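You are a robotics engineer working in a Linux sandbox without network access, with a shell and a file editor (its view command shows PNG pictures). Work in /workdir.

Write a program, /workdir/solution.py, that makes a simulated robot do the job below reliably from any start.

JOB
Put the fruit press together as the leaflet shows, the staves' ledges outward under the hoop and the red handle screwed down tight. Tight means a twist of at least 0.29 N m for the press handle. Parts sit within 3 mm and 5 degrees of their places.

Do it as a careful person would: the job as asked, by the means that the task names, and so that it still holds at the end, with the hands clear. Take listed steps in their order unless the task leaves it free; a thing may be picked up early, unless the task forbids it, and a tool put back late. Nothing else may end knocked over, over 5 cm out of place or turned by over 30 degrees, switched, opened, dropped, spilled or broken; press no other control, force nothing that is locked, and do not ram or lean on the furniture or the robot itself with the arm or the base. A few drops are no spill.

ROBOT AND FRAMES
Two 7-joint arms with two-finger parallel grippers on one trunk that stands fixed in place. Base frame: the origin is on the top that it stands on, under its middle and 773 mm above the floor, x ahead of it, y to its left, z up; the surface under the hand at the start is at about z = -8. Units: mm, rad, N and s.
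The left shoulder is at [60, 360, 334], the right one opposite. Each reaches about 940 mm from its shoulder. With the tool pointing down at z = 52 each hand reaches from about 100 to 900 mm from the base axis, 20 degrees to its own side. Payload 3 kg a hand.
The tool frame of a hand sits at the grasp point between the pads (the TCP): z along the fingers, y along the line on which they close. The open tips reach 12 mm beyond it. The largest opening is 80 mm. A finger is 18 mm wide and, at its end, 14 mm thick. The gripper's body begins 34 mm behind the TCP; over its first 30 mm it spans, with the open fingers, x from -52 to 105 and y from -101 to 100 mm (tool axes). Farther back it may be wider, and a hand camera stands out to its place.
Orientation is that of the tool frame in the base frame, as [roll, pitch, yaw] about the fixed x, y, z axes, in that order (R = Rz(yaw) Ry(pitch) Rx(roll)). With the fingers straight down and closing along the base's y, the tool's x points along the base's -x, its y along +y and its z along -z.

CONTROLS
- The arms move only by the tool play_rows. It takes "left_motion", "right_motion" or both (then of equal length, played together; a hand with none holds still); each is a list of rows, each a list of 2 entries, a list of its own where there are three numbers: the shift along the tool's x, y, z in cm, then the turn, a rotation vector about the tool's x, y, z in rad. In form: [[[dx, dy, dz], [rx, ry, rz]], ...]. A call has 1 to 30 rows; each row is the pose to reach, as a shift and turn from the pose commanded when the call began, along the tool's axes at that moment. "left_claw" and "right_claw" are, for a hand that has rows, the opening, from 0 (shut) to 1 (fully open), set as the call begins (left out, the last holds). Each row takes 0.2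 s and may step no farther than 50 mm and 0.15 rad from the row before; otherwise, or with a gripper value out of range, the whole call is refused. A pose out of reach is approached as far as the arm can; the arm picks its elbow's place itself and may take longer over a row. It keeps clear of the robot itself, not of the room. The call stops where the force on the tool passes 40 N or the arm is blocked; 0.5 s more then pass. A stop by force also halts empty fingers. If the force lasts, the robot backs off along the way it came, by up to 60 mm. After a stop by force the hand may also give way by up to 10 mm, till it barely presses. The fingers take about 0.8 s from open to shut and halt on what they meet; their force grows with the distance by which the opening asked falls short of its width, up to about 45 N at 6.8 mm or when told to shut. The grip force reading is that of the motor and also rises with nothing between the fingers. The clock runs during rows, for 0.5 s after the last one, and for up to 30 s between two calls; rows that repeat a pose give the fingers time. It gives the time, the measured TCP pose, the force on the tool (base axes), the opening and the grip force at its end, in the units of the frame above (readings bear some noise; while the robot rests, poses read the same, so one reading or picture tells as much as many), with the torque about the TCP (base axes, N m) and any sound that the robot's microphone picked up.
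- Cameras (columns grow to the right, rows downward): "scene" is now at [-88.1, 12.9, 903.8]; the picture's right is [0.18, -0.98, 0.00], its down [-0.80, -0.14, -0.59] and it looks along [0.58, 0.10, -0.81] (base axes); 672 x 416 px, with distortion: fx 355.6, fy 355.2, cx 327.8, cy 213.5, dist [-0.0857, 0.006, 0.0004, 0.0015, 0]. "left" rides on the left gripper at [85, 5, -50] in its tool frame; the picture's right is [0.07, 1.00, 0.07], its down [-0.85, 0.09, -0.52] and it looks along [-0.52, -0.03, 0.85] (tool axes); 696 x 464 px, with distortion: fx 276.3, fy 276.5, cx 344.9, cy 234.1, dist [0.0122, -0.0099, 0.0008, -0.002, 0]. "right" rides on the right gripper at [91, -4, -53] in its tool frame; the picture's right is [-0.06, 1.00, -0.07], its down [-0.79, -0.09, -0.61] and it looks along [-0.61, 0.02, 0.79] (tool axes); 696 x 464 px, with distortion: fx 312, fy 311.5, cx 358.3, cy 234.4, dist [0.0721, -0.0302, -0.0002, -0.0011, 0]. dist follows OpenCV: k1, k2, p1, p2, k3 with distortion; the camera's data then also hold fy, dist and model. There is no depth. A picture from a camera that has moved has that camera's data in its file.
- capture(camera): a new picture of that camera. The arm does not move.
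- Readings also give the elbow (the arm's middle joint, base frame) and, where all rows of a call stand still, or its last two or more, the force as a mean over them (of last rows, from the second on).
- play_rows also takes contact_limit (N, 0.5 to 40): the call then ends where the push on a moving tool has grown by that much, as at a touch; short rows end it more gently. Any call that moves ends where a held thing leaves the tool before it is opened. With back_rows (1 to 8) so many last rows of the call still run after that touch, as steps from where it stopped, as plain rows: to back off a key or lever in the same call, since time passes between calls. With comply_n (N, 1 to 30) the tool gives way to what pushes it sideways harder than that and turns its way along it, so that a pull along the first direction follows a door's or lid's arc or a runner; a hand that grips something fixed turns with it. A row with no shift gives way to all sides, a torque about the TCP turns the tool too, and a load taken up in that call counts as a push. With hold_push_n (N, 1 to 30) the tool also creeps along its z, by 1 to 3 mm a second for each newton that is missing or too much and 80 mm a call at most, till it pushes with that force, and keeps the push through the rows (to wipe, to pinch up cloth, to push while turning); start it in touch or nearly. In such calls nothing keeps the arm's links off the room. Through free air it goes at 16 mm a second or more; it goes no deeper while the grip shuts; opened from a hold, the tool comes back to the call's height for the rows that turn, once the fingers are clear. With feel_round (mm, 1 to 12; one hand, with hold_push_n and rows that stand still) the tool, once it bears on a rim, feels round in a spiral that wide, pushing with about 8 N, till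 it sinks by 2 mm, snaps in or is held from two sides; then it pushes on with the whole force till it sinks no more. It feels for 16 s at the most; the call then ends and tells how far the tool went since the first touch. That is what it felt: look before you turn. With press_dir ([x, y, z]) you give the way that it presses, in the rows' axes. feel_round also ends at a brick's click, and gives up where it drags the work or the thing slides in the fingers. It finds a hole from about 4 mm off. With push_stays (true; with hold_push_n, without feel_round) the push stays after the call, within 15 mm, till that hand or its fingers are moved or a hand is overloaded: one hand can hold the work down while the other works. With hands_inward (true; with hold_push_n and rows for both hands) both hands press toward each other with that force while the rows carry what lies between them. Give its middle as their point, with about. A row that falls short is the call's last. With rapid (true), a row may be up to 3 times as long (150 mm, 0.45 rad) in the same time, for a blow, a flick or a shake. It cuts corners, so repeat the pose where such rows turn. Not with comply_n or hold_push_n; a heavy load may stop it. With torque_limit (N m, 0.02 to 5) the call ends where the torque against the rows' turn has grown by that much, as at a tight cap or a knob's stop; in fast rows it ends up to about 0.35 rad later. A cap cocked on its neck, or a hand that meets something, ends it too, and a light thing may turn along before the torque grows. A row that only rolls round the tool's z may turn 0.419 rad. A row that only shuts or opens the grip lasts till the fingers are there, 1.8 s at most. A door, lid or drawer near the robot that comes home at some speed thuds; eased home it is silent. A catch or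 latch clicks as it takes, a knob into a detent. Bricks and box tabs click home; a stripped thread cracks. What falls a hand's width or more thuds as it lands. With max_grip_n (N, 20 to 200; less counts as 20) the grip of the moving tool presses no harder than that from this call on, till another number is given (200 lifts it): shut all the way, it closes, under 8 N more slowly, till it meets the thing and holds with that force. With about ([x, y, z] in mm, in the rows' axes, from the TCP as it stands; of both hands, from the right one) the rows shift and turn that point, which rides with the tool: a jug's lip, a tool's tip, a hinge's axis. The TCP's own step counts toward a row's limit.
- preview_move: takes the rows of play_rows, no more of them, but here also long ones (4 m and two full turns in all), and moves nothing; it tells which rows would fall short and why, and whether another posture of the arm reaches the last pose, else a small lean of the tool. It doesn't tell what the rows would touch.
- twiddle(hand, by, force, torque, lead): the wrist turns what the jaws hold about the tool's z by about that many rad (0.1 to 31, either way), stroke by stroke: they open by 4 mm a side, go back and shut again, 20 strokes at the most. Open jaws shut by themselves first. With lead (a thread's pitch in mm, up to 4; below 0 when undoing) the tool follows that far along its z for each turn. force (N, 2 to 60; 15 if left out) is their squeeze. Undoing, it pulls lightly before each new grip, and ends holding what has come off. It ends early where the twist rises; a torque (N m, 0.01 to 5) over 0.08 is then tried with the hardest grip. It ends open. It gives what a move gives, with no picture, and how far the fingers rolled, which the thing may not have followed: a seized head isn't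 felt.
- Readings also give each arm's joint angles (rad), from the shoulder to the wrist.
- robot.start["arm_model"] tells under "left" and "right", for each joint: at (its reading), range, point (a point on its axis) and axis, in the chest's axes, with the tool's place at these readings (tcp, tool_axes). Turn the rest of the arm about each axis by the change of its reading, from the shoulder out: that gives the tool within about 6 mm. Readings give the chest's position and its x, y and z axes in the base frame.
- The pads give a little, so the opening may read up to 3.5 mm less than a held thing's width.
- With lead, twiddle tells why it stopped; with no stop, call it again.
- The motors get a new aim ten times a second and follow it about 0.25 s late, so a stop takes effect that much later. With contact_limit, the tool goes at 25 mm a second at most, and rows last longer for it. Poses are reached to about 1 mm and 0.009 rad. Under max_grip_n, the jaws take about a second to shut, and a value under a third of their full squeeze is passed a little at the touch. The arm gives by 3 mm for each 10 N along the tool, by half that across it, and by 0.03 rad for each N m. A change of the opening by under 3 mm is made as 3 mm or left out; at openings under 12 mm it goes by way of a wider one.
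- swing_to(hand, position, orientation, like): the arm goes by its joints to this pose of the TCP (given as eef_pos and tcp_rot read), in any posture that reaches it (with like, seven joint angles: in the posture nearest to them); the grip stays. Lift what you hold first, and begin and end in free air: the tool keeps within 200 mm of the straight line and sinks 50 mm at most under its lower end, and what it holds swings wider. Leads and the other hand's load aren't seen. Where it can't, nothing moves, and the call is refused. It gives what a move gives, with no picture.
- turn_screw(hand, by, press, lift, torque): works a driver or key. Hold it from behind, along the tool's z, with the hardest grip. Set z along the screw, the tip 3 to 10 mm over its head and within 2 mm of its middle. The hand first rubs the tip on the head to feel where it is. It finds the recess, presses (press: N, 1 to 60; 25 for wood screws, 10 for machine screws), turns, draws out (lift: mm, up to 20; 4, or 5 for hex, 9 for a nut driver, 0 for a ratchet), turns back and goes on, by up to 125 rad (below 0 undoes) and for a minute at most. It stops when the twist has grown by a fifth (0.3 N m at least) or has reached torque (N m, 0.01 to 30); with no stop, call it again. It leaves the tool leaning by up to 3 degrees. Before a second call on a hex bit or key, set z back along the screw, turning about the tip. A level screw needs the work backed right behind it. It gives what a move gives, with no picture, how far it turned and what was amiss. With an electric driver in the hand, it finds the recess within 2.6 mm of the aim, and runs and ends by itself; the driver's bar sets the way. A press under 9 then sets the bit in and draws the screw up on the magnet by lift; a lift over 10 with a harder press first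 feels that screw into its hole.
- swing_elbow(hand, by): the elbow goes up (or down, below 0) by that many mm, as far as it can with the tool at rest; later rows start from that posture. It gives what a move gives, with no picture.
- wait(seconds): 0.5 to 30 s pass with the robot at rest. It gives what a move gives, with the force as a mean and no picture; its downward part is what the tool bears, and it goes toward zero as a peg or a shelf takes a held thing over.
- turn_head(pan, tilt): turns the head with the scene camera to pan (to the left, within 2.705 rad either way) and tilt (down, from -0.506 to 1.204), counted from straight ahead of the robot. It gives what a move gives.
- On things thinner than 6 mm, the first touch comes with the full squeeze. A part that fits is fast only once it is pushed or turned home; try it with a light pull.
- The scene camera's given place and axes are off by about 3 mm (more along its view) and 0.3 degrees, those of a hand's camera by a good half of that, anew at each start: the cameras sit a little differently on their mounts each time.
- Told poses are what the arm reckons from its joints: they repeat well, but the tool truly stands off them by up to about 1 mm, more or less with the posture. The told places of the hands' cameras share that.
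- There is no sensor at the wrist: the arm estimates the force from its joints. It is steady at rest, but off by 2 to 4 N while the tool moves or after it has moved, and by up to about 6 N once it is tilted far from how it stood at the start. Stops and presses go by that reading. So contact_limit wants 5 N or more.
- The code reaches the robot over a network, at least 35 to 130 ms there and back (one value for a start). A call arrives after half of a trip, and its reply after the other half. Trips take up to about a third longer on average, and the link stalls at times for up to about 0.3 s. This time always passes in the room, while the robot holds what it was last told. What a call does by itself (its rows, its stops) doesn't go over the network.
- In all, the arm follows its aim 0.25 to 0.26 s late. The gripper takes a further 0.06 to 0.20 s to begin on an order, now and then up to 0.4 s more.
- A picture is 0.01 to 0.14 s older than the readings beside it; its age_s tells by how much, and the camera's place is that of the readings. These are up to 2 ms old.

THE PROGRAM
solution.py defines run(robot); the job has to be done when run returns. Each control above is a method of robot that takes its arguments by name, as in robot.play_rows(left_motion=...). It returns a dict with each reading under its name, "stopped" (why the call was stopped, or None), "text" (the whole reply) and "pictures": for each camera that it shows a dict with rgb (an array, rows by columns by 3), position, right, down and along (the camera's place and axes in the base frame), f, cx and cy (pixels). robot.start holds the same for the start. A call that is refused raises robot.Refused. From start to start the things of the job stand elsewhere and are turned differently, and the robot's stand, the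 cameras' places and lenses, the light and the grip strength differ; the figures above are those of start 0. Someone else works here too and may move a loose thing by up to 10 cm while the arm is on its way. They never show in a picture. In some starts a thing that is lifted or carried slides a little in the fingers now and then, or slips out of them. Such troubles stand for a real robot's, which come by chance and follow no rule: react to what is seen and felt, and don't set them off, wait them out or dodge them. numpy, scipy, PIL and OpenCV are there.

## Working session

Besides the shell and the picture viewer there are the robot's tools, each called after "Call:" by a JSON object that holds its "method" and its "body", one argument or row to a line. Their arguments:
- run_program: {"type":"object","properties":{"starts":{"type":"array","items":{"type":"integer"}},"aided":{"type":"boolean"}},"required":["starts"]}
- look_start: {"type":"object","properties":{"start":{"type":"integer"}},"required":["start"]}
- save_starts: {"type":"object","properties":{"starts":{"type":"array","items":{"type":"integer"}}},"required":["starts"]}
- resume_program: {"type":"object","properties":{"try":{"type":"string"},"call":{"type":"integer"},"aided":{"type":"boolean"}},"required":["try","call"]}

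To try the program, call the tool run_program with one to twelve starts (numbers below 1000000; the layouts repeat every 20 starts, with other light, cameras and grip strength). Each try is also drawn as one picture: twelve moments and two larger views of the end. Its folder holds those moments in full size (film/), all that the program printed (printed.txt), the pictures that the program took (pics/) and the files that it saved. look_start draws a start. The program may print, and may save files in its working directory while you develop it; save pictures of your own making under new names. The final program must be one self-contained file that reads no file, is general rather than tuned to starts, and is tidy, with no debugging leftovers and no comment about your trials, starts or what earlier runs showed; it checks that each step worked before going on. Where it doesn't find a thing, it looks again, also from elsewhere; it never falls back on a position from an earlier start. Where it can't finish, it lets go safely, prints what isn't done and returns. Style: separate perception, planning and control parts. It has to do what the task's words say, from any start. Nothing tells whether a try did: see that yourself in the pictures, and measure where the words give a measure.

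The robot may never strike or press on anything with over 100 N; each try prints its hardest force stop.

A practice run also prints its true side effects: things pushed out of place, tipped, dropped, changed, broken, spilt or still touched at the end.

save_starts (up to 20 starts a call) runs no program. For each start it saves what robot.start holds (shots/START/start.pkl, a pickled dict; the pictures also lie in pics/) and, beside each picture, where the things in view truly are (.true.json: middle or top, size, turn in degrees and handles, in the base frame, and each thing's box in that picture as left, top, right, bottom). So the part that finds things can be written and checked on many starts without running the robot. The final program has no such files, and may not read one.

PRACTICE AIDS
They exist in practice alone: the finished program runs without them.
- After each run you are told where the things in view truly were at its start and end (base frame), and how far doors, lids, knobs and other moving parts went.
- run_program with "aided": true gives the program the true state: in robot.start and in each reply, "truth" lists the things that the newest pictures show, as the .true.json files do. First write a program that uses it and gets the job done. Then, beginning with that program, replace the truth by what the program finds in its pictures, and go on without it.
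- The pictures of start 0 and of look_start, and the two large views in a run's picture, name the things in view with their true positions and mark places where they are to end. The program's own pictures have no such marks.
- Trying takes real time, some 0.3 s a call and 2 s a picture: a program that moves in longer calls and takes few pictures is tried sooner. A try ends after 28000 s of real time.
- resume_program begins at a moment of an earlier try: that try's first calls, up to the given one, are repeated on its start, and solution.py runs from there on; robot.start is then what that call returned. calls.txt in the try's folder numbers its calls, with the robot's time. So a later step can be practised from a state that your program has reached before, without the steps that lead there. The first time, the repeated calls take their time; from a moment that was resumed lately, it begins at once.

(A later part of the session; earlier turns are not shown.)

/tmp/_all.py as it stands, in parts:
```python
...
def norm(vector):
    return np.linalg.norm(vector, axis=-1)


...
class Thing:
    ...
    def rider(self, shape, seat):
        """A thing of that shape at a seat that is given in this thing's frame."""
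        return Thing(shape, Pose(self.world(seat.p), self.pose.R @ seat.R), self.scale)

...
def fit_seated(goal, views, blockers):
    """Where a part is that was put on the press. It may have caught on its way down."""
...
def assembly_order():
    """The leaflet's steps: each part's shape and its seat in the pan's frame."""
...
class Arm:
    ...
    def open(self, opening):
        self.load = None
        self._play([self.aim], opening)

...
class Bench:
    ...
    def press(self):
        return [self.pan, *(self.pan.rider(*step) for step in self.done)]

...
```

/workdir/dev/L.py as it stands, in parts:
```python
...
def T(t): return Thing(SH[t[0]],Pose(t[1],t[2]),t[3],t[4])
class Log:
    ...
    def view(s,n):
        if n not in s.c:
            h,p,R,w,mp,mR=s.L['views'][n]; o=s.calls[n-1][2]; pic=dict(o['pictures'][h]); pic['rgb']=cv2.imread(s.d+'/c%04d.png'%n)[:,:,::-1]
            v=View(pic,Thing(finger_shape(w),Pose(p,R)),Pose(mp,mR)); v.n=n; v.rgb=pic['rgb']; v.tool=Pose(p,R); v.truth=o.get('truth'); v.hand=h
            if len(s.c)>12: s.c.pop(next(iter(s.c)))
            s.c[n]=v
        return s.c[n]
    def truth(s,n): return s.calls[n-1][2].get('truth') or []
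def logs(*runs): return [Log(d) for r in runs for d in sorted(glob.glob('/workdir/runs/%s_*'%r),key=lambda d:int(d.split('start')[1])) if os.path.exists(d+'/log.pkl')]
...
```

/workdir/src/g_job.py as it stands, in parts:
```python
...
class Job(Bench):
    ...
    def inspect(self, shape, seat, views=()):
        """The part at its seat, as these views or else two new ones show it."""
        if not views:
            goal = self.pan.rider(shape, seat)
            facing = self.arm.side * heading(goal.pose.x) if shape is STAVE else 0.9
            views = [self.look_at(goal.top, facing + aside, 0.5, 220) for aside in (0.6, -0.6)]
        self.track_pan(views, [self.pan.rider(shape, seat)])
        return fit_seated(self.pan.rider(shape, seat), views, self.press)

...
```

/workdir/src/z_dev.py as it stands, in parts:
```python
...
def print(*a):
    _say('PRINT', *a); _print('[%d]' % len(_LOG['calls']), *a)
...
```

```bash
cd /workdir/dev; for s in 101 102 103 104 107 108; do echo == $s; grep "INJECT" ../runs/036_start$s/log.txt; done; python3 - <<'E'
from L import *
for name,n,w in (('036_101',38,'drain'),('036_102',38,'drain'),('036_102',200,'drain'),('036_103',310,'hoop'),('036_107',522,'hoop'),('036_104',525,'block'),('036_108',348,'block')):
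    l=Log(name); n=min(k for k in l.L['views'] if k>=n); print(name,n,[(x['centre'],x['tilt'],x['yaw'],x['foot_top_z']) for x in l.truth(n) if w in x['name']])
E
python3 L.py 0.8 3 036_101:38::raw 036_102:38,200::raw 036_103:310::raw 036_107:522::raw 036_108:348::raw
```

```text
== 101
[30] INJECT drain plate [599.6  70.8 220.4]
[275] INJECT drain plate [638.4 204.  165.6]
[360] INJECT drain plate [651.9 253.  221.8]
== 102
[30] INJECT drain plate [496.7 115.4 225.5]
== 103
[30] INJECT drain plate [579.4 395.2 147. ]
[55] INJECT drain plate [577.7 395.5  99.7]
[301] INJECT hoop [500.2 163.3 187.8]
== 104
[203] INJECT stave [ 418.  -313.   195.4]
[491] INJECT block [580.3 -58.5 183.5]
[517] INJECT block [577.8 -57.9 184. ]
== 107
[30] INJECT drain plate [694.6 427.4 191.8]
[514] INJECT hoop [482.6 184.5 186.6]
== 108
[241] INJECT hoop [477.  195.4 189.5]
[340] INJECT block [503.3 -53.9 181.7]
036_101 40 [([638.0, 199.0, 21.0], 110, -4.0, [-37.0, 78.0])]
036_102 40 [([522.0, 170.0, 32.0], 98, 72.0, [-9.0, 74.0])]
036_102 200 [([522.0, 170.0, 32.0], 98, 72.0, [-9.0, 74.0])]
036_103 311 [([489.0, 86.0, 71.0], 47, -109.0, [-6.0, 147.0])]
036_107 524 [([467.0, 118.0, 43.0], 55, -138.0, [-36.0, 121.0])]
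036_104 525 [([579.0, -58.0, 113.0], 0, -71.0, [106.0, 119.0]), ([580.0, -58.0, 100.0], 0, 144.0, [93.0, 106.0])]
036_108 348 [([506.0, -54.0, 101.0], 0, -90.0, [94.0, 107.0]), ([686.0, 245.0, 10.0], 0, 157.0, [4.0, 17.0])]
```

View /workdir/v/a.png

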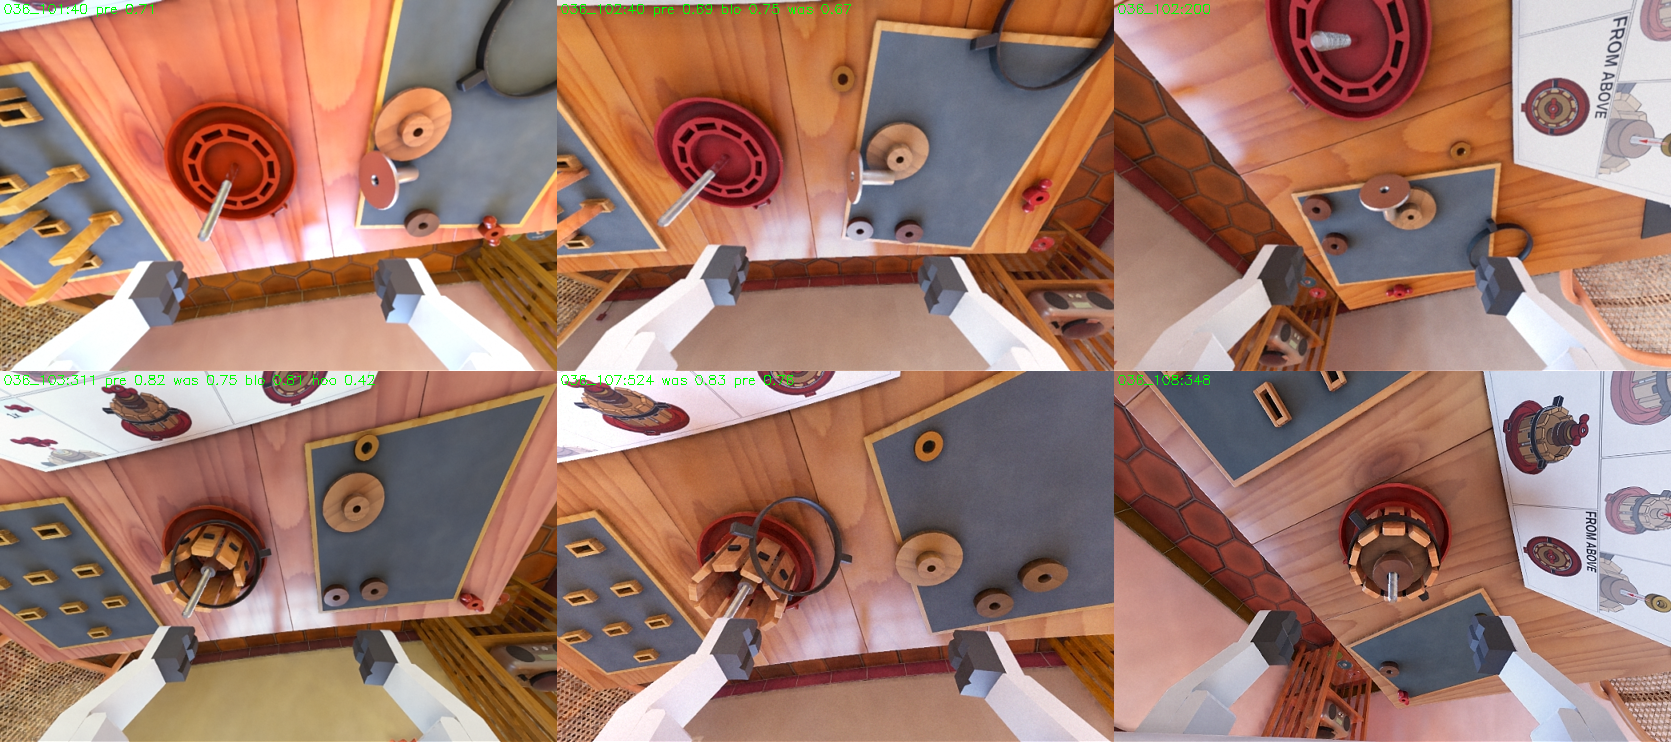

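```bash
cd /workdir/dev; ./lg 036_108 512 525 200 | grep -v "fit " | sed 's/F \[[^]]*\] Tz [-0-9.]* //' | cut -c1-170; ./lg 036_109 277 288 200 | grep -v "fit " | sed 's/F \[[^]]*\] Tz [-0-9.]* //' | cut -c1-170; python3 - <<'E'
from L import *
print(Log('036_108').calls[520][2]['text'][:420]); print(Log('036_109').calls[281][2]['text'][:420])
E
```

```text
[512] capture right
[513] r 14 {ight_claw: 1.0} t=963 [373.6 -258.5 241.0] [3.137 -0.07 -0.103] w 79.9 0.1 q [0.3 -0.6 0.1 2.9 0.0 0.8 -2.7] 
[514] r 2 t=964 [373.6 -258.6 241.2] [3.137 -0.07 -0.105] w 79.9 0.2 q [0.3 -0.6 0.1 2.9 0.0 0.8 -2.7] 
[515] capture right
[516] r 16 t=982 [470.0 -499.6 329.0] [3.138 0.004 -1.571] w 79.9 0.1 q [-0.3 -0.3 -0.0 2.4 -0.0 1.0 -1.9] 
[517] r 2 t=983 [470.0 -499.3 329.1] [3.138 0.004 -1.569] w 79.9 0.0 q [-0.3 -0.3 -0.0 2.4 -0.0 1.0 -1.9] 
[518] l 20 {left_claw: 0.77} t=988 [282.3 -2.7 288.0] [3.14 0.284 -0.569] w 61.7 0.0 q [0.6 -0.2 0.4 2.3 0.2 1.2 -2.8] 
[519] l 11 {left_claw: 0.77} t=990 [220.0 -170.2 274.4] [3.136 0.377 -1.285] w 61.7 0.0 q [0.8 0.3 0.6 1.8 -0.2 1.5 -3.0] 
[519] PRINT block: the left arm does not reach that far
[520] l 1 {left_claw: 0.85} t=991 [219.9 -170.1 274.2] [3.135 0.375 -1.281] w 67.3 0.1 q [0.8 0.3 0.6 1.8 -0.1 1.5 -3.0] 
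[521] l 7 {left_claw: 0.77} t=996 [219.5 -169.7 273.6] [3.135 0.375 -1.281] w 61.4 0.1 q [0.8 0.3 0.6 1.8 -0.1 1.5 -3.0] 
[521] PRINT block: the left arm does not reach that far
[522] l 1 {left_claw: 0.84} t=997 [219.6 -169.6 273.7] [3.135 0.375 -1.281] w 67.3 0.1 q [0.8 0.3 0.6 1.8 -0.1 1.5 -3.0] 
[523] l 7 {left_claw: 0.77} t=1002 [219.6 -169.6 273.6] [3.135 0.377 -1.281] w 61.4 0.0 q [0.8 0.3 0.6 1.8 -0.1 1.5 -3.0] 
[523] PRINT block: the left arm does not reach that far
[524] l 1 {left_claw: 0.84} t=1002 [219.7 -169.6 273.7] [3.135 0.375 -1.281] w 67.3 0.1 q [0.8 0.3 0.6 1.8 -0.1 1.5 -3.0] 
[525] l 7 {left_claw: 0.77} t=1007 [219.7 -169.6 273.6] [3.135 0.377 -1.281] w 61.4 0.1 q [0.8 0.3 0.6 1.8 -0.1 1.5 -3.0] 
[525] PRINT block: the left arm does not reach that far
[277] capture right
[277] GRIP right stave purpose 0 cost 4.0 w 25.5 open 41.5 depth 12.0 at [ 0. -0. 92.6] lean 0.38
[278] r 2 t=490 [480.3 -166.1 103.8] [-2.784 -0.131 0.258] w 41.7 0.1 q [2.3 -0.5 -2.1 2.6 -0.4 0.2 -2.9] 
[279] r 8 {act_limit: 7} t=492 [481.3 -158.5 84.2] [-2.784 -0.131 0.258] w 41.7 0.0 q [2.4 -0.5 -2.2 2.6 -0.4 0.2 -2.9] 
[280] r 1 {ight_claw: 0.0} t=493 [481.3 -158.5 84.1] [-2.784 -0.131 0.258] w 24.5 29.9 q [2.4 -0.5 -2.2 2.6 -0.4 0.2 -2.9] 
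[281] r 20 t=497 [588.1 40.0 209.7] [-2.976 0.15 0.794] w 24.5 29.7 q [2.9 -1.3 -1.7 1.5 -1.1 1.6 -2.8] 
[281] PRINT stave: the right arm does not reach that far
[282] r 13 t=499 [589.1 38.6 236.3] [-2.974 0.146 0.793] w 24.5 30.2 q [2.9 -1.3 -1.6 1.4 -1.1 1.7 -2.7] 
[282] PRINT stave: the right arm does not reach that far
[283] r 12 t=500 [590.0 37.6 248.4] [-2.974 0.148 0.784] w 24.5 30.1 q [2.9 -1.3 -1.6 1.4 -1.1 1.7 -2.7] 
[283] PRINT stave: the right arm does not reach that far
[284] r 20 t=506 [642.6 36.3 255.4] [-3.117 0.377 -1.328] w 24.5 30.6 q [2.7 -1.1 -1.7 1.6 -0.9 1.1 -0.8] 
[285] r 3 t=507 [649.0 36.5 255.3] [-3.134 0.403 -1.564] w 24.5 30.0 q [2.7 -1.1 -1.8 1.6 -0.9 1.0 -0.6] 
[286] r 15 {act_limit: 9} t=514 [648.3 37.4 115.6] [-3.134 0.403 -1.562] w 24.5 29.6 q [2.7 -1.3 -2.0 1.7 -1.1 0.8 -0.6] 
[287] r 2 t=514 [648.3 37.3 115.7] [-3.134 0.403 -1.562] w 24.5 29.4 q [2.7 -1.3 -2.0 1.7 -1.1 0.8 -0.6] 
[288] r 18 {act_limit: 5} t=519 [648.4 37.2 82.2] [-3.137 0.403 -1.562] w 24.5 29.7 q [2.8 -1.3 -2.0 1.6 -1.1 0.8 -0.6] row 18 (right hand): the force on the tool changed
clock: 995.8
left_eef_pos: [219.5, -169.7, 273.6]
left_tcp_rot: [3.135, 0.375, -1.281]
left_contact_force: [0.4, 1.2, 0.9]
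left_torque: [-0.17, 0.01, 0.03]
left_width: 61.4
left_finger_force: 0.1
left_joint angles: [0.787, 0.34, 0.55, 1.777, -0.147, 1.452, -3.032]
left_elbow: [151.1, 208.1, 608.1]
left hand out of reach, approached as far as the arm can: row 3 (row 3: the arm would meet the other arm; short by 30.0 m
clock: 498.6
left_eef_pos: [469.9, 499.5, 329.6]
left_tcp_rot: [3.141, 0.004, 1.569]
left_contact_force: [-2.3, -0.6, 2.3]
left_torque: [-0.17, -0.23, 0.14]
left_width: 35.2
left_finger_force: 0.0
left_joint angles: [-0.089, -0.351, -0.225, 2.442, -0.086, 1.045, -1.831]
left_elbow: [25.0, 375.1, 657.9]
right_eef_pos: [589.1, 38.6, 236.3]
right_tcp_rot: [-2.974, 0.146, 0.793]
right_contact_force: [-0.2, -1.5, 0.6]
rig
```

```bash
cd /workdir/dev; cat > t42.py <<'E'
from L import *
# scores of fit_seated for a stack part that is there, and for the next one that is not
order=assembly_order()
for l in logs(*sys.argv[1:]):
    steps=[(int(x[1:x.index(']')]),int(x.split()[2])) for x in open(l.d+'/log.txt') if ' STEP ' in x]
    last={}
    for f in l.fits:
        if f[1]=='fit_seated':
            k=[s for n,s in steps if n<f[0]][-1]
            if f[4][0]==order[k][0].name and k in (11,12,13,14,15): last[k]=f
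    out=[]
    for k,f in last.items():
        views=[l.view(n) for n in f[2]]; press=[T(b) for b in f[5]]; pan=press[0]
        g=pan.rider(*order[k]); a=fit_seated(g,views,press); g2=pan.rider(*order[k+1]); b=fit_seated(g2,views,press+[g])
        out.append('%s%d %.2f/%.1f|no %s %.2f/%.1f'%(g.shape.name[:2],len(views),a.score,norm(a.middle-g.middle),g2.shape.name[:2],b.score,norm(b.middle-g2.middle)))
    print(l.name,'  '.join(out))
E
python3 t42.py 033
```

```text
033_62 ho2 0.69/0.8|no pr 0.11/3.2  pr1 0.69/0.9|no bl 0.18/1.6  bl1 0.64/1.7|no bl 0.16/1.4  bl1 0.69/1.3|no wa 0.10/2.5  wa1 0.67/0.4|no ha 0.12/3.2
033_67 ho2 0.71/1.0|no pr 0.09/3.3  pr1 0.76/1.1|no bl 0.18/1.7  bl1 0.63/0.3|no bl 0.28/2.7  bl1 0.66/2.0|no wa 0.14/3.1  wa1 0.70/0.8|no ha 0.19/2.4
033_80 ho2 0.67/1.3|no pr 0.09/2.1  pr1 0.65/1.5|no bl 0.20/2.5  bl1 0.63/1.0|no bl 0.16/1.4  bl1 0.54/1.3|no wa 0.19/1.1  wa1 0.68/1.6|no ha 0.07/5.3
033_81 ho2 0.67/0.5|no pr 0.07/1.9  pr1 0.72/0.5|no bl 0.20/1.4  bl1 0.64/1.5|no bl 0.22/3.9  bl1 0.66/0.2|no wa 0.05/2.5  wa1 0.69/1.3|no ha 0.22/1.2
033_82 ho2 0.68/0.9|no pr 0.09/1.7  pr1 0.64/0.2|no bl 0.22/3.0  bl1 0.52/1.2|no bl 0.14/2.9  bl1 0.60/2.2|no wa 0.09/2.0  wa1 0.63/1.2|no ha 0.08/7.9
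033_83 ho2 0.72/0.9|no pr 0.09/1.1  pr1 0.69/1.1|no bl 0.19/3.0  bl1 0.60/1.4|no bl 0.23/1.7  bl2 0.50/1.6|no wa 0.18/10.8  wa1 0.68/2.0|no ha 0.06/13.4
033_84 ho2 0.73/1.1|no pr 0.07/2.6  pr1 0.61/0.9|no bl 0.24/1.2  bl1 0.55/2.5|no bl 0.28/2.1  bl1 0.64/2.1|no wa 0.16/2.8  wa1 0.65/1.9|no ha 0.06/1.2
033_85 ho2 0.68/0.4|no pr 0.14/0.6  pr1 0.74/0.5|no bl 0.19/2.6  bl1 0.66/1.4|no bl 0.16/1.3  bl1 0.63/1.1|no wa 0.09/2.1  wa1 0.80/0.9|no ha 0.10/7.1
033_86 ho2 0.73/1.0|no pr 0.07/3.2  pr1 0.73/0.3|no bl 0.20/2.5  bl1 0.63/1.5|no bl 0.20/1.3  bl1 0.64/1.2|no wa 0.08/2.5  wa1 0.72/1.3|no ha 0.12/12.3
033_87 ho2 0.70/1.2|no pr 0.15/2.3  pr1 0.69/0.9|no bl 0.22/2.2  bl1 0.61/1.7|no bl 0.22/1.7  bl1 0.65/2.4|no wa 0.16/1.6  wa1 0.66/1.2|no ha 0.12/1.5
033_88 ho2 0.75/2.5|no pr 0.07/1.8  pr1 0.66/0.2|no bl 0.22/2.1  bl1 0.58/2.2|no bl 0.25/1.3  bl1 0.67/2.3|no wa 0.10/2.4  wa1 0.70/1.8|no ha 0.09/1.8
033_89 ho2 0.74/1.1|no pr 0.11/1.7  pr1 0.70/0.8|no bl 0.20/3.3  bl1 0.62/2.2|no bl 0.22/1.9  bl1 0.67/2.1|no wa 0.12/2.4  wa1 0.64/2.0|no ha 0.08/1.4
```

```bash
cd /workdir; wc -l src/*; cat src/g_job.py
```

```text
  236 src/a_geometry.py
  155 src/b_shapes.py
  248 src/c_vision.py
  247 src/d_finding.py
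  231 src/e_planning.py
  215 src/f_control.py
  585 src/g_job.py
   88 src/z_dev.py
 2005 total
# ======================================================================================================
# The job
# ======================================================================================================

TIGHT = 0.29  # N m
ATTEMPTS = 12  # at one part


class PanMoved(Trouble):
    """The pan is not where it was last seen."""


class DeadEnd(Exception):
    """Trying again would not help."""


class Bench:
    """The two arms, of which one works at a time, and what their cameras have found on the table."""

    def __init__(self, robot):
        self.robot, self.left, self.right = robot, Arm(robot, "left"), Arm(robot, "right")
        self.arm = self.left
        self.pan = self.leaflet = None
        self.table_heights = {}  # as each arm reckons it
        self.done, self.to_do = [], assembly_order()
        self.loose = {}  # the things that lie about, and the views in which they were found
        self.mats = {}  # on each arm's side
        self.mishaps = []  # where parts fell or were laid down again
        self.missed = []  # things that were not there at a closer look

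    @property
    def idle_arm(self):
        return self.left if self.arm is self.right else self.right

    @property
    def press(self):
        return [self.pan, *(self.pan.rider(*step) for step in self.done)]

    @property
    def fixtures(self):
        return self.press + ([self.leaflet] if self.leaflet else [])

    @property
    def safe_height(self):
        return self.pan.top[2] + 45 if self.pan else 230

    @property
    def rims(self):
        return np.reshape([mat.world(mat.shape.edges[:, 0]) for mat in self.mats.values() if mat], (-1, 3))

    def obstacles(self, but=None):
        return self.fixtures + [thing for thing in self.loose if thing is not but]

    def wanted(self, shape):
        return sum(other is shape for other, _ in self.to_do)

    def arm_for(self, shape, place=Z):
        """The arm on the side where such parts are laid out, unless the place is well over on the other."""
        own, other = (self.right, self.left) if shape is STAVE else (self.left, self.right)
        return own if place[1] * own.side > -170 else other

    def use(self, arm):
        """Makes this the working arm, with the other one out of the way and its camera calibrated."""
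        self.arm = arm
        self.idle_arm.park()
        if arm not in self.table_heights:
            self.measure_pan()
        self.pan = self.pan.at(Pose((*self.pan.pose.p[:2], self.table_heights[arm]), self.pan.pose.R))

    def look_at(self, target, facing, slant, distance):
        """The facing counts from straight ahead toward the working arm's own side."""
        height = self.safe_height + (60 if self.arm.load else 0)
        return self.arm.look_at(target, self.arm.side * facing, slant, distance, height)

    # ---- the leaflet and the pan

    def spot_leaflet(self):
        """Finds the leaflet, so that the hands keep off it and its drawings are not taken for parts."""
        self.leaflet = find_leaflet(View(self.robot.start["pictures"]["scene"]))
        if not self.leaflet:
            self.left.park()
            self.right.park()
            self.robot.turn_head(pan=0.0, tilt=1.1)
            self.leaflet = find_leaflet(View(self.robot.capture(camera="scene")["pictures"]["scene"]))
        if self.leaflet:
            self.left.hurdle = self.right.hurdle = self.leaflet.cloud[::7]

    def pan_sightings(self):
        """Looks for the pan from one place after another; yields each rough find with its view."""
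        first = self.pan.pose.p if self.pan else np.array([520.0, 0.0, -5.0])
        for shift in ((0, 0, 0), (0, 0, 0), (40, 160, 0), (40, -160, 0), (160, 0, 0)):
            view = self.look_at(first + shift, 1.57, 0.3, 420)
            pan = find_pan(view, first + shift, [self.pan.scale] if self.pan else np.arange(0.88, 1.08, 0.035))
            if pan:
                yield pan, view
        raise Trouble("the pan is not to be seen")

    def measure_pan(self):
        for pan, view in self.pan_sightings():
            views = [view] + [self.look_at(pan.world(RING_TOP * Z), *where) for where in
                              ((3.0, 0.5, 250), (1.57, 0.75, 250), (0.1, 0.45, 215), (0.1, 0.1, 400))]
            pan, mount_error = calibrate(pan, views, 0.003 if self.pan else 0.1)
            if pan.score > 0.45:
                self.pan, self.arm.mount_error, self.table_heights[self.arm] = pan, mount_error, pan.pose.p[2]
                return

    def find_pan_again(self):
        for pan, view in self.pan_sightings():
            views = [view, self.look_at(pan.pose.p, 0.1, 0.45, 400)]
            self.pan = fit(pan, views, (5, 5, 0, 0, 0, 0.1))
            self.find_turn_of_pan(views, np.pi)
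            with contextlib.suppress(PanMoved):
                self.track_pan(views)
                return

    def find_turn_of_pan(self, views, doubt):
        staves = [step for step in self.done if step[0] is STAVE]
        for angles in (np.arange(-doubt, doubt, 0.035), np.arange(-0.03, 0.03, 0.006)):
            self.pan = best_turn(self.pan, angles, views, riders=staves)

    def track_pan(self, views, held=()):
        """Brings the pan's pose up to date. Its turn shows only as long as a slot is empty."""
        spread = (5, 5, 0, 0, 0, 0.08 if self.wanted(STAVE) else 0)
        pan = fit(self.pan, views, spread, [*self.press[1:], *held], tries=400)
        if pan.score < 0.42:
            raise PanMoved("the pan is not where it was")
        self.pan = pan

    # ---- the loose parts

    def note(self, found, views):
        for thing in without_doubles(found, [*self.loose, *filter(None, [self.leaflet])]):
            if sum(other.shape is thing.shape and norm(other.middle - thing.middle) < 10 for other in self.missed) < 3:
                self.loose[thing] = views

    def forget(self, thing):
        del self.loose[thing]
        self.missed.append(thing)
        self.mishaps.append(thing.middle)

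    def survey(self, shape, centre):
        """Finds the parts that are laid out round the centre, either the staves or all the others."""
        self.use(self.arm_for(shape, centre))
        if shape is STAVE:
            views = [self.look_at(centre + (-30, 0, 50), facing, 0.72, 350) for facing in (0.45, -0.1)]
            found = find_standing_staves(views, self.pan, centre, self.fixtures)
        else:
            views = [self.look_at(centre + (x, 40, 0), 0.5, slant, 380) for x, slant in ((-40, 0.1), (80, 0.3))]
            plans = [PlanView(view, centre, 380) for view in views]
            found = [part for kind in (DRAIN, HOOP, PLATE, BLOCK, WASHER, HANDLE) if self.wanted(kind)
                     for part in find_parts(kind, plans, self.pan, self.fixtures)[:self.wanted(kind)]]
        self.mats[self.arm] = self.mats.get(self.arm) or find_mat(views, self.pan, centre)
        self.note(found, views)

    def look_round(self, shape, centre):
        """Looks at a place from four sides and finds the parts of this shape there, however they lie."""
        self.use(self.arm_for(shape, centre))
        self.arm.straighten(self.safe_height + 60)
        centre, radius = np.r_[centre[:2], self.pan.pose.p[2]], 190
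        views = [self.look_at(centre, facing, 0.45, 340) for facing in (4.2, 2.9, 1.5, 0.1)]
        for thing in [thing for thing in self.loose if apart(thing.middle, centre) < radius]:
            if refine(thing, views, (1, 1, 1, 0.02, 0.02, 0.05), self.obstacles(thing)).score < 0.42:
                del self.loose[thing]
        plans = [PlanView(view, centre, radius + 50) for view in views]
        if shape is STAVE:
            self.note(find_any_staves(views, self.pan, centre, radius, self.obstacles(), self.rims), views)
            self.note(find_parts(HOLDER, plans[1::2], self.pan, self.fixtures, [MAT.height]), views)
        else:
            found = find_parts(shape, plans, self.pan, self.fixtures, range(6, 110 if len(self.done) > 1 else 40, 14))
            if max([part.score for part in found], default=0) < 0.55 and shape not in (HOOP, PLATE):
                found += find_parts(shape, plans, self.pan, self.fixtures, tilt=2.0 if shape is DRAIN else np.pi / 2)
            self.note(best_first(found)[:self.wanted(shape)], views)

    def find(self, shape):
        """The loose parts of this shape. It looks, in more and more places, as long as none is known."""
        side = self.arm_for(shape).side
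        own = [self.pan.pose.p + (x, side * y, 0) for x, y in ((0, 300), (140, 300), (-90, 330), (0, 460), (70, 130))]
        others = [self.pan.pose.p + (x, -side * y, 0) for x, y in ((0, 20), (30, 260))]
        looks = [(self.survey, own[0]), *((self.look_round, spot) for spot in self.mishaps[:-4:-1]),
                 *((self.survey, spot) for spot in own[1:]), *((self.look_round, spot) for spot in own + others)]
        while not any(thing.shape is shape for thing in self.loose):
            if not looks:
                return []
            look, spot = looks.pop(0)
            look(shape, spot)
        return [thing for thing in self.loose if thing.shape is shape]

    def look_closely(self, thing):
        """The thing's exact pose, seen from just over it. If it has not moved, the earlier views give its depth."""
        view, earlier = self.arm.look(), self.loose[thing]
        tilt = 0.15 if thing.shape is not STAVE else 0.04 * (thing.tilt > 1e-3)
        spread = np.array([5, 5, 2, tilt, tilt, 0.15 * (thing.shape in (STAVE, HOOP, HANDLE) or thing.tilt > 0.5)])
        others, guess = self.obstacles(thing), thing
        over_mat = thing.pose.p[2] - self.pan.world(MAT.height * Z)[2]
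        if thing.shape is STAVE and not tilt and abs(over_mat) < 3.5:
            guess, spread[2] = thing.at(thing.pose.shifted(-over_mat * Z)), 0
        near = fit_lying(guess, [view], spread, others)
        if near.score < 0.4:
            raise Missed("it is not where it was")
        if norm(np.cross(near.top - thing.top, unit(near.top - view.pose.p))) < 3:
            spread[3:5] *= near.tilt > 1e-3
            near = refine(near, [view, *earlier], spread, others, Pose(near.middle), (3, 2, 1.5))
        earlier = earlier if norm(near.top - thing.top) < 3 else []
        over = other_way_up(near, [view, *earlier], others) if near.shape is HANDLE else None
        del self.loose[thing]
        self.loose[over or near] = earlier
        if over:
            raise Trouble("it lies the other way up")
        return near


class Job(Bench):
    """Builds the press step by step."""

    def __init__(self, robot):
        super().__init__(robot)
        self.setbacks = (Trouble, robot.Refused)
        self.failed_grasps = {}  # tool poses, and how much speaks against trying them again
        self.strokes_left = 26
        self.brought = False  # whether the step's part has been over its seat

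    # ---- taking a part

    def plan_grasps(self, thing):
        """Yields the best grasp of the arm on the thing's side and, if that is awkward, that of the other arm."""
        own = self.arm_for(thing.shape, thing.middle)
        obstacles = [*self.obstacles(thing), *filter(None, self.mats.values())]
        for arm in sorted((self.left, self.right), key=lambda arm: arm is not own):
            grasp = best_grasp(thing, obstacles, self.pan.pose.p[2], arm.shoulder, self.failed_grasps)
            grasp.cost += 4 * (arm is not own)
            yield arm, grasp
            if grasp.cost < 8:
                return

    def take(self, things):
        """Gets one of the things into a hand, and tells whether it is held so that it can go on the press.
        Those in the pan come first, then the far ones, which hide the others from the camera."""
        def rank(option):
            thing, _, grasp = option
            in_pan = apart(thing.cloud, self.pan.pose.p).min() < 70
            return grasp.cost - thing.middle[0] / 25 + 10 * grasp.purpose - 50 * in_pan

        thing, arm, grasp = min(((thing, *plan) for thing in things for plan in self.plan_grasps(thing)), key=rank)
        if grasp.cost == np.inf:
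            self.forget(thing)
            raise Trouble("the hand cannot get at it")
        self.use(arm)
        arm.straighten(self.safe_height + 60)
        planned = grasp.pose
        self.failed_grasps[planned] = 16
        arm.travel(grasp.backed(HOVER), self.safe_height, opening=grasp.opening)
        self.failed_grasps[planned] = 4
        try:
            on_thing = thing.pose.inverse() @ planned
            thing = self.look_closely(thing)
            grasp.pose = thing.pose @ on_thing
            arm.grip(thing, grasp)
        except Missed:
            self.forget(thing)
            raise
        del self.failed_grasps[planned], self.loose[thing]
        if grasp.purpose == PASS_OVER:
            self.pass_over()
        elif grasp.purpose == LAY_DOWN:
            self.look_round(thing.shape, self.lay_down())
        return grasp.purpose != LAY_DOWN

    def pass_over(self):
        """Holds a stave up so that the other hand can look at it and take it by its top."""
        giver, taker = self.arm, self.idle_arm
        height = self.safe_height + 100
        giver.travel(Pose((600, 120 * giver.side, height), tool_axes(1.9 * giver.side, 0.95)), self.safe_height)
        try:
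            taker.travel(giver.pose @ Pose((-85, 0, 55), [Z, -Y, X]), height, opening=80)
            views = [giver.look(), taker.look()]
            giver.held = stave = fit_offered(giver.held, views, views[0].fingers)
            if stave.score < 0.5 or giver.pose.local(stave.top)[0] > -33:
                raise Trouble("its top is not seen to stick out of the fingers")
            grasp = top_grasp(stave, 0, STAVE_LEAN)
            taker.travel(grasp.backed(90), height, opening=grasp.opening)
            taker.grip(stave, grasp)
            self.arm = taker
        finally:
            empty = self.idle_arm
            empty.open(50)
            empty.move(empty.aim.shifted(-90 * empty.aim.z))
            self.use(self.arm)

    def lay_down(self):
        """Sets the held part down on a free spot, and tells where."""
        arm = self.arm
        points = np.concatenate([self.rims, *(thing.cloud for thing in self.obstacles())])
        rest = resting_place(arm.pose, arm.held, arm.shoulder, self.pan, points, self.mishaps)
        self.mishaps.append(rest(arm.load.middle))
        arm.wary = True
        arm.travel(rest.shifted(25 * Z), self.safe_height + 50)
        arm.touch(rest.shifted(-(MAT.height + 1) * Z), 5, 2)
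        arm.open(arm.width + 24)
        arm.move(arm.aim.shifted(-HOVER * arm.aim.z))
        return self.mishaps[-1]

    # ---- putting it in place

    def check_hold(self):
        """Looks at the held part and the pan together."""
        self.brought = True
        view = self.arm.look()
        held = fit_held(self.arm.held, [view], self.arm.pose)
        if held.score < 0.25:
            raise Trouble("it is not seen between the fingers")
        over = other_way_up(held, [view]) if held.shape is HANDLE else None
        self.arm.held = over or held
        if over:
            raise Trouble("it is upside down")
        self.track_pan([view], [held])

    def over_seat(self, seat, z):
        """The tool pose that holds the part over its seat with its underside at z."""
        goal = self.pan.rider(self.arm.load.shape, seat).pose
        return carried_to(self.arm.pose, self.arm.held, goal.shifted((z - goal.p[2]) * Z))

    def set_stave(self, seat):
        arm, ring = self.arm, self.pan.world(RING_TOP * Z)[2]
        high = self.over_seat(seat, ring + 88)
        arm.travel(high, max(high.p[2], arm.pose.p[2]), way_round(arm.pose.p, high.p, self.pan.pose.p, 75))
        self.check_hold()
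        for nudge in (0, 0, 0.5, -0.5, 0.25, -0.25, 0.9, -0.9, 0, 1.3, -1.3, 0.6, -0.6):
            arm.move(self.over_seat(seat, ring + 5), 20)
            self.check_hold()
            aim = seat @ Pose(nudge * X)
            arm.move(self.over_seat(aim, ring + 2.5))
            arm.touch(self.over_seat(aim, ring - 4.5), 6, 1.5)
            if arm.held.pose.p[2] < ring - 1.7:
                arm.open(arm.width + 10)
                arm.move(arm.aim.shifted(15 * Z))
                return
            arm.rise(arm.pose.p[2] + 4)
        raise Trouble("it does not go into its slot")

    def set_hoop(self, seat):
        arm, tops = self.arm, self.pan.world((FLOOR + STAVE.height) * Z)[2]
        if arm.load.pose.x[0] * self.pan.rider(HOOP, seat).pose.x[1] * arm.side < 0:
            arm.held = arm.held.at(arm.held.pose @ Pose(R=turn(np.pi * Z)))  # the held lug goes to the arm's side
        high = self.over_seat(seat, self.pan.top[2] + 30)
        arm.travel(high, high.p[2])
        self.check_hold()
        for nudge in (0 * X, 0 * X, X, -X, Y, -Y):
            arm.move(self.over_seat(seat, tops + 8), 15)
            self.check_hold()
            aim = seat @ Pose(1.2 * nudge)
            arm.move(self.over_seat(aim, tops + 3))
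            if arm.touch(self.over_seat(aim, tops - 5), 6, 2) < 2.5:
                self.lower_hoop(seat)
                return
        raise Trouble("it does not go over the staves")

    def lower_hoop(self, seat):
        self.arm.touch(self.over_seat(seat, self.pan.world(seat.p)[2] - 1.5), 25, 2)
        self.arm.open(self.arm.width + 14)
        self.arm.rise(self.arm.pose.p[2] + 50)

    def shift_hoop(self, hoop, seat):
        """Takes a hoop that sits askew by its higher lug and sets it down level and centred."""
        on_pan = self.pan.pose.inverse() @ hoop.pose
        lug = max((0, np.pi), key=lambda facing: hoop.pose.R @ level(facing) @ (0, 0.01 * self.arm.side, 1))
        self.use(self.left if hoop.pose.R[1] @ level(lug) > 0 else self.right)
        grasp = top_grasp(hoop, lug, WIDE_LEAN)
        self.arm.travel(grasp.backed(HOVER), self.safe_height, opening=grasp.opening)
        self.track_pan([self.arm.look()], [hoop])
        hoop = hoop.at(self.pan.pose @ on_pan)
        self.arm.grip(hoop, top_grasp(hoop, lug, WIDE_LEAN))
        self.lower_hoop(seat)

    def thread(self, seat):
        """Lowers the held part onto the spindle as far as it or the hand can go."""
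        arm, tip = self.arm, self.pan.top[2]
        high = self.over_seat(seat, tip + 22)
        high = high.turned(turn(wrap(0.6 * arm.side - facing_of(high.R)) * Z), self.pan.pose.p)
        arm.travel(high, high.p[2])
        for attempt in range(4):
            self.check_hold()
            above = self.over_seat(seat, tip + 3)
            arm.move(above)
            depth = min(tip + 2.5 - self.pan.world(seat.p)[2], above.p[2] - (tip - 30))
            down = above.shifted(-depth * Z)
            if depth - arm.touch(down, 6, 4) < 9 and attempt:
                arm.feel_for_hole(4)
                arm.touch(arm.aim.shifted((down.p[2] - arm.aim.p[2]) * Z), 6, 4)
            if above.p[2] - arm.pose.p[2] >= 9:
                return
            arm.move(above.shifted(15 * Z))
        raise Trouble("it does not go onto the spindle")

    def stack(self, seat):
        self.thread(seat)
        self.arm.open(self.arm.width + 14)
        self.arm.rise(self.pan.top[2] + 25)

    def press_home(self, shape, seat):
        """Pushes a part down to its seat with the fingertips, as far as the palm stays over the spindle."""
        pose, opening = pressing_pose(self.pan.rider(shape, seat))
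        lowest = max(pose.p[2] - 5, self.pan.top[2] - 30 if opening else -np.inf)
        self.arm.travel(pose.shifted((self.safe_height - pose.p[2]) * Z), self.safe_height, opening=opening)
        self.arm.touch(pose.shifted((lowest - pose.p[2]) * Z), 14, 4)
        self.arm.rise(self.pan.top[2] + 15)

    # ---- checking it

    def inspect(self, shape, seat, views=()):
        """The part at its seat, as these views or else two new ones show it."""
        if not views:
            goal = self.pan.rider(shape, seat)
            facing = self.arm.side * heading(goal.pose.x) if shape is STAVE else 0.9
            views = [self.look_at(goal.top, facing + aside, 0.5, 220) for aside in (0.6, -0.6)]
        self.track_pan(views, [self.pan.rider(shape, seat)])
        return fit_seated(self.pan.rider(shape, seat), views, self.press)

    def is_placed(self, shape, seat, views=()):
        """Whether the part is on its seat. If it has caught on the way down, it is pressed home."""
        for attempt in range(4):
            part = self.inspect(shape, seat, () if attempt else views)
            if misfit(part, self.pan.rider(shape, seat)) < {HOOP: 0.45 * bool(attempt), HANDLE: 6}.get(shape, 0.85):
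                break
            if attempt and part.score < 0.36:
                return False
            if attempt and shape is HOOP:
                self.shift_hoop(part, seat)
            elif attempt and shape is not HANDLE:
                self.press_home(shape, seat)
        return True

    def flaws(self):
        """The parts, with their seats, that a last look from three sides does not find in place. The handle's
        height vouches for the stack under it."""
        views = [self.look_at(self.pan.middle, facing, 0.55, 260) for facing in (4.1, 2.1, 0.1)]
        self.track_pan(views)
        self.find_turn_of_pan(views, 0.3)
        self.track_pan(views)
        pan, *goals = self.press
        for goal, (shape, seat) in zip(goals, self.done):
            if shape in (STAVE, HOOP, HANDLE):
                part = fit_seated(goal, views, [pan, *(other for other in goals if other is not goal)])
                if misfit(part, goal) > 0.9:
                    yield part, seat

    # ---- screwing the handle down

    def screw_down(self, seat):
        """Turns the handle by half turns, gripping its hub between the wings, till it is tight."""
        self.use(self.left)
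        arm, handle = self.arm, self.inspect(HANDLE, seat)
        end = 0.4 + wrap(2 * (heading(handle.pose.x) - 0.4)) / 2
        top, lowest = (z + FINGERTIP + 6 for z in (handle.pose.p[2], self.pan.world(seat.p)[2]))
        arm.straighten(self.safe_height + 60)
        arm.travel(Pose((*self.pan.pose.p[:2], top + 25), tool_axes(end)), self.safe_height, opening=80)
        idle = []
        for stroke in range(self.strokes_left):
            self.strokes_left -= 1
            arm.move(Pose((*self.pan.pose.p[:2], max(lowest, top - stroke * THREAD_PITCH / 2)), tool_axes(end)), 6)
            arm.roll(1e-3 - np.pi)
            idle.append(arm.twist)
            if self.stroke(idle):
                arm.rise(self.safe_height)
                return
            self.track_pan([arm.look()], [self.pan.rider(HANDLE, seat)])
        raise DeadEnd("the handle does not get tight")

    def stroke(self, idle):
        """Half a turn of the handle; tells whether it got tight. The twist readings of free turning are collected."""
        arm = self.arm
        arm.shut()
        arm.bear_down(4)
        for left in np.pi * np.array([1, 0.75, 0.5, 0.25]):
            got = arm.roll(np.pi / 4, 0.14, torque_limit=0.45)
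            if got < np.pi / 4 - 0.01 or arm.twist - np.median(idle) > 0.38:
                return self.tighten(left - got, np.median(idle))
            idle.append(arm.twist)
        arm.open(80)
        return False

    def tighten(self, angle, idle):
        """Turns on in small steps by up to that angle, bearing down so that the pan does not turn along. The twist
        reading drifts with the arm's motion, so what counts is its drop as the fingers let go, and that twice."""
        arm, goal, proofs = self.arm, 0.62, 0
        arm.bear_down(7)
        while angle > 0.02:
            step = 0.06 if arm.twist - idle < 0.25 else 0.035
            arm.roll(step, step / 2)
            angle, goal = angle - step, max(0.45, goal - 0.1 * step)
            if arm.twist - idle > goal:
                loaded = arm.twist
                arm.bear_down(0, 80)
                proofs += loaded - arm.twist > 1.45 * TIGHT
                if proofs == 2:
                    return True
                arm.shut()
                arm.bear_down(7)
                angle = max(angle, 0.06)
        arm.bear_down(0, 80)
        return False

    # ---- the whole

    def attempt(self, shape, seat):
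        """One go at a step, from wherever the last one left off. Tells whether the step is done."""
        placed = self.brought and not self.arm.load and self.is_placed(shape, seat)
        if not placed:
            self.brought = False
            if not self.pan:
                self.spot_leaflet()
                self.use(self.arm_for(shape))
            if not self.arm.load:
                things = self.find(shape)
                if not things:
                    raise DeadEnd(f"the {shape.name} is not to be found")
                if not self.take(things):
                    return False
            {STAVE: self.set_stave, HOOP: self.set_hoop}.get(shape, self.stack)(seat)
            placed = self.is_placed(shape, seat, [self.arm.look()])
        if placed and shape is HANDLE:
            self.screw_down(seat)
        return placed

    def recover(self, shape, trouble):
        arm = self.arm
        if isinstance(trouble, Slip):
            self.mishaps.append(arm.pose.p)
            self.left.wary = self.right.wary = True
        if not arm.load:
            arm.open(arm.width + 6)
            arm.rise(self.safe_height)
        if isinstance(trouble, PanMoved):
            self.find_pan_again()
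        elif isinstance(trouble, Slip):
            self.look_round(shape, self.mishaps[-1])
        elif arm.load:
            self.look_round(shape, self.lay_down())

    def step(self, shape, seat):
        self.brought, trouble = False, None
        for _ in range(ATTEMPTS):
            try:
                if trouble:
                    self.recover(shape, trouble)
                trouble = None
                if self.attempt(shape, seat):
                    return
            except self.setbacks as setback:
                trouble = setback
                print(f"{shape.name}: {trouble}")
        raise DeadEnd(f"the {shape.name} failed {ATTEMPTS} times")

    def build(self):
        while self.to_do:
            self.step(*self.to_do[0])
            self.done.append(self.to_do.pop(0))
        flaws = dict(self.flaws())
        for part, seat in flaws.items():
            if part.shape is HOOP and part.score > 0.4:
                self.shift_hoop(part, seat)
                flaws = dict(self.flaws())
        if flaws:
            raise DeadEnd("not seen in place at the end: " + ", ".join(part.shape.name for part in flaws))

    def withdraw(self):
        """Sets down what is still held and takes the hands clear."""
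        for _ in range(4):
            with contextlib.suppress(*self.setbacks):
                if self.arm.load:
                    self.lay_down()
        for arm in (self.arm, self.idle_arm):
            with contextlib.suppress(*self.setbacks):
                if not arm.load:
                    arm.open(arm.width + 10)
                arm.park()


def run(robot):
    job = Job(robot)
    try:
        job.build()
        print("The press is together and its handle is tight.")
    except Exception as trouble:  # whatever it was, the hands have to let go safely
        print(f"Stopped: {trouble}. Not done:", ", ".join(shape.name for shape, _ in job.to_do) or "the last check")
    job.withdraw()
```

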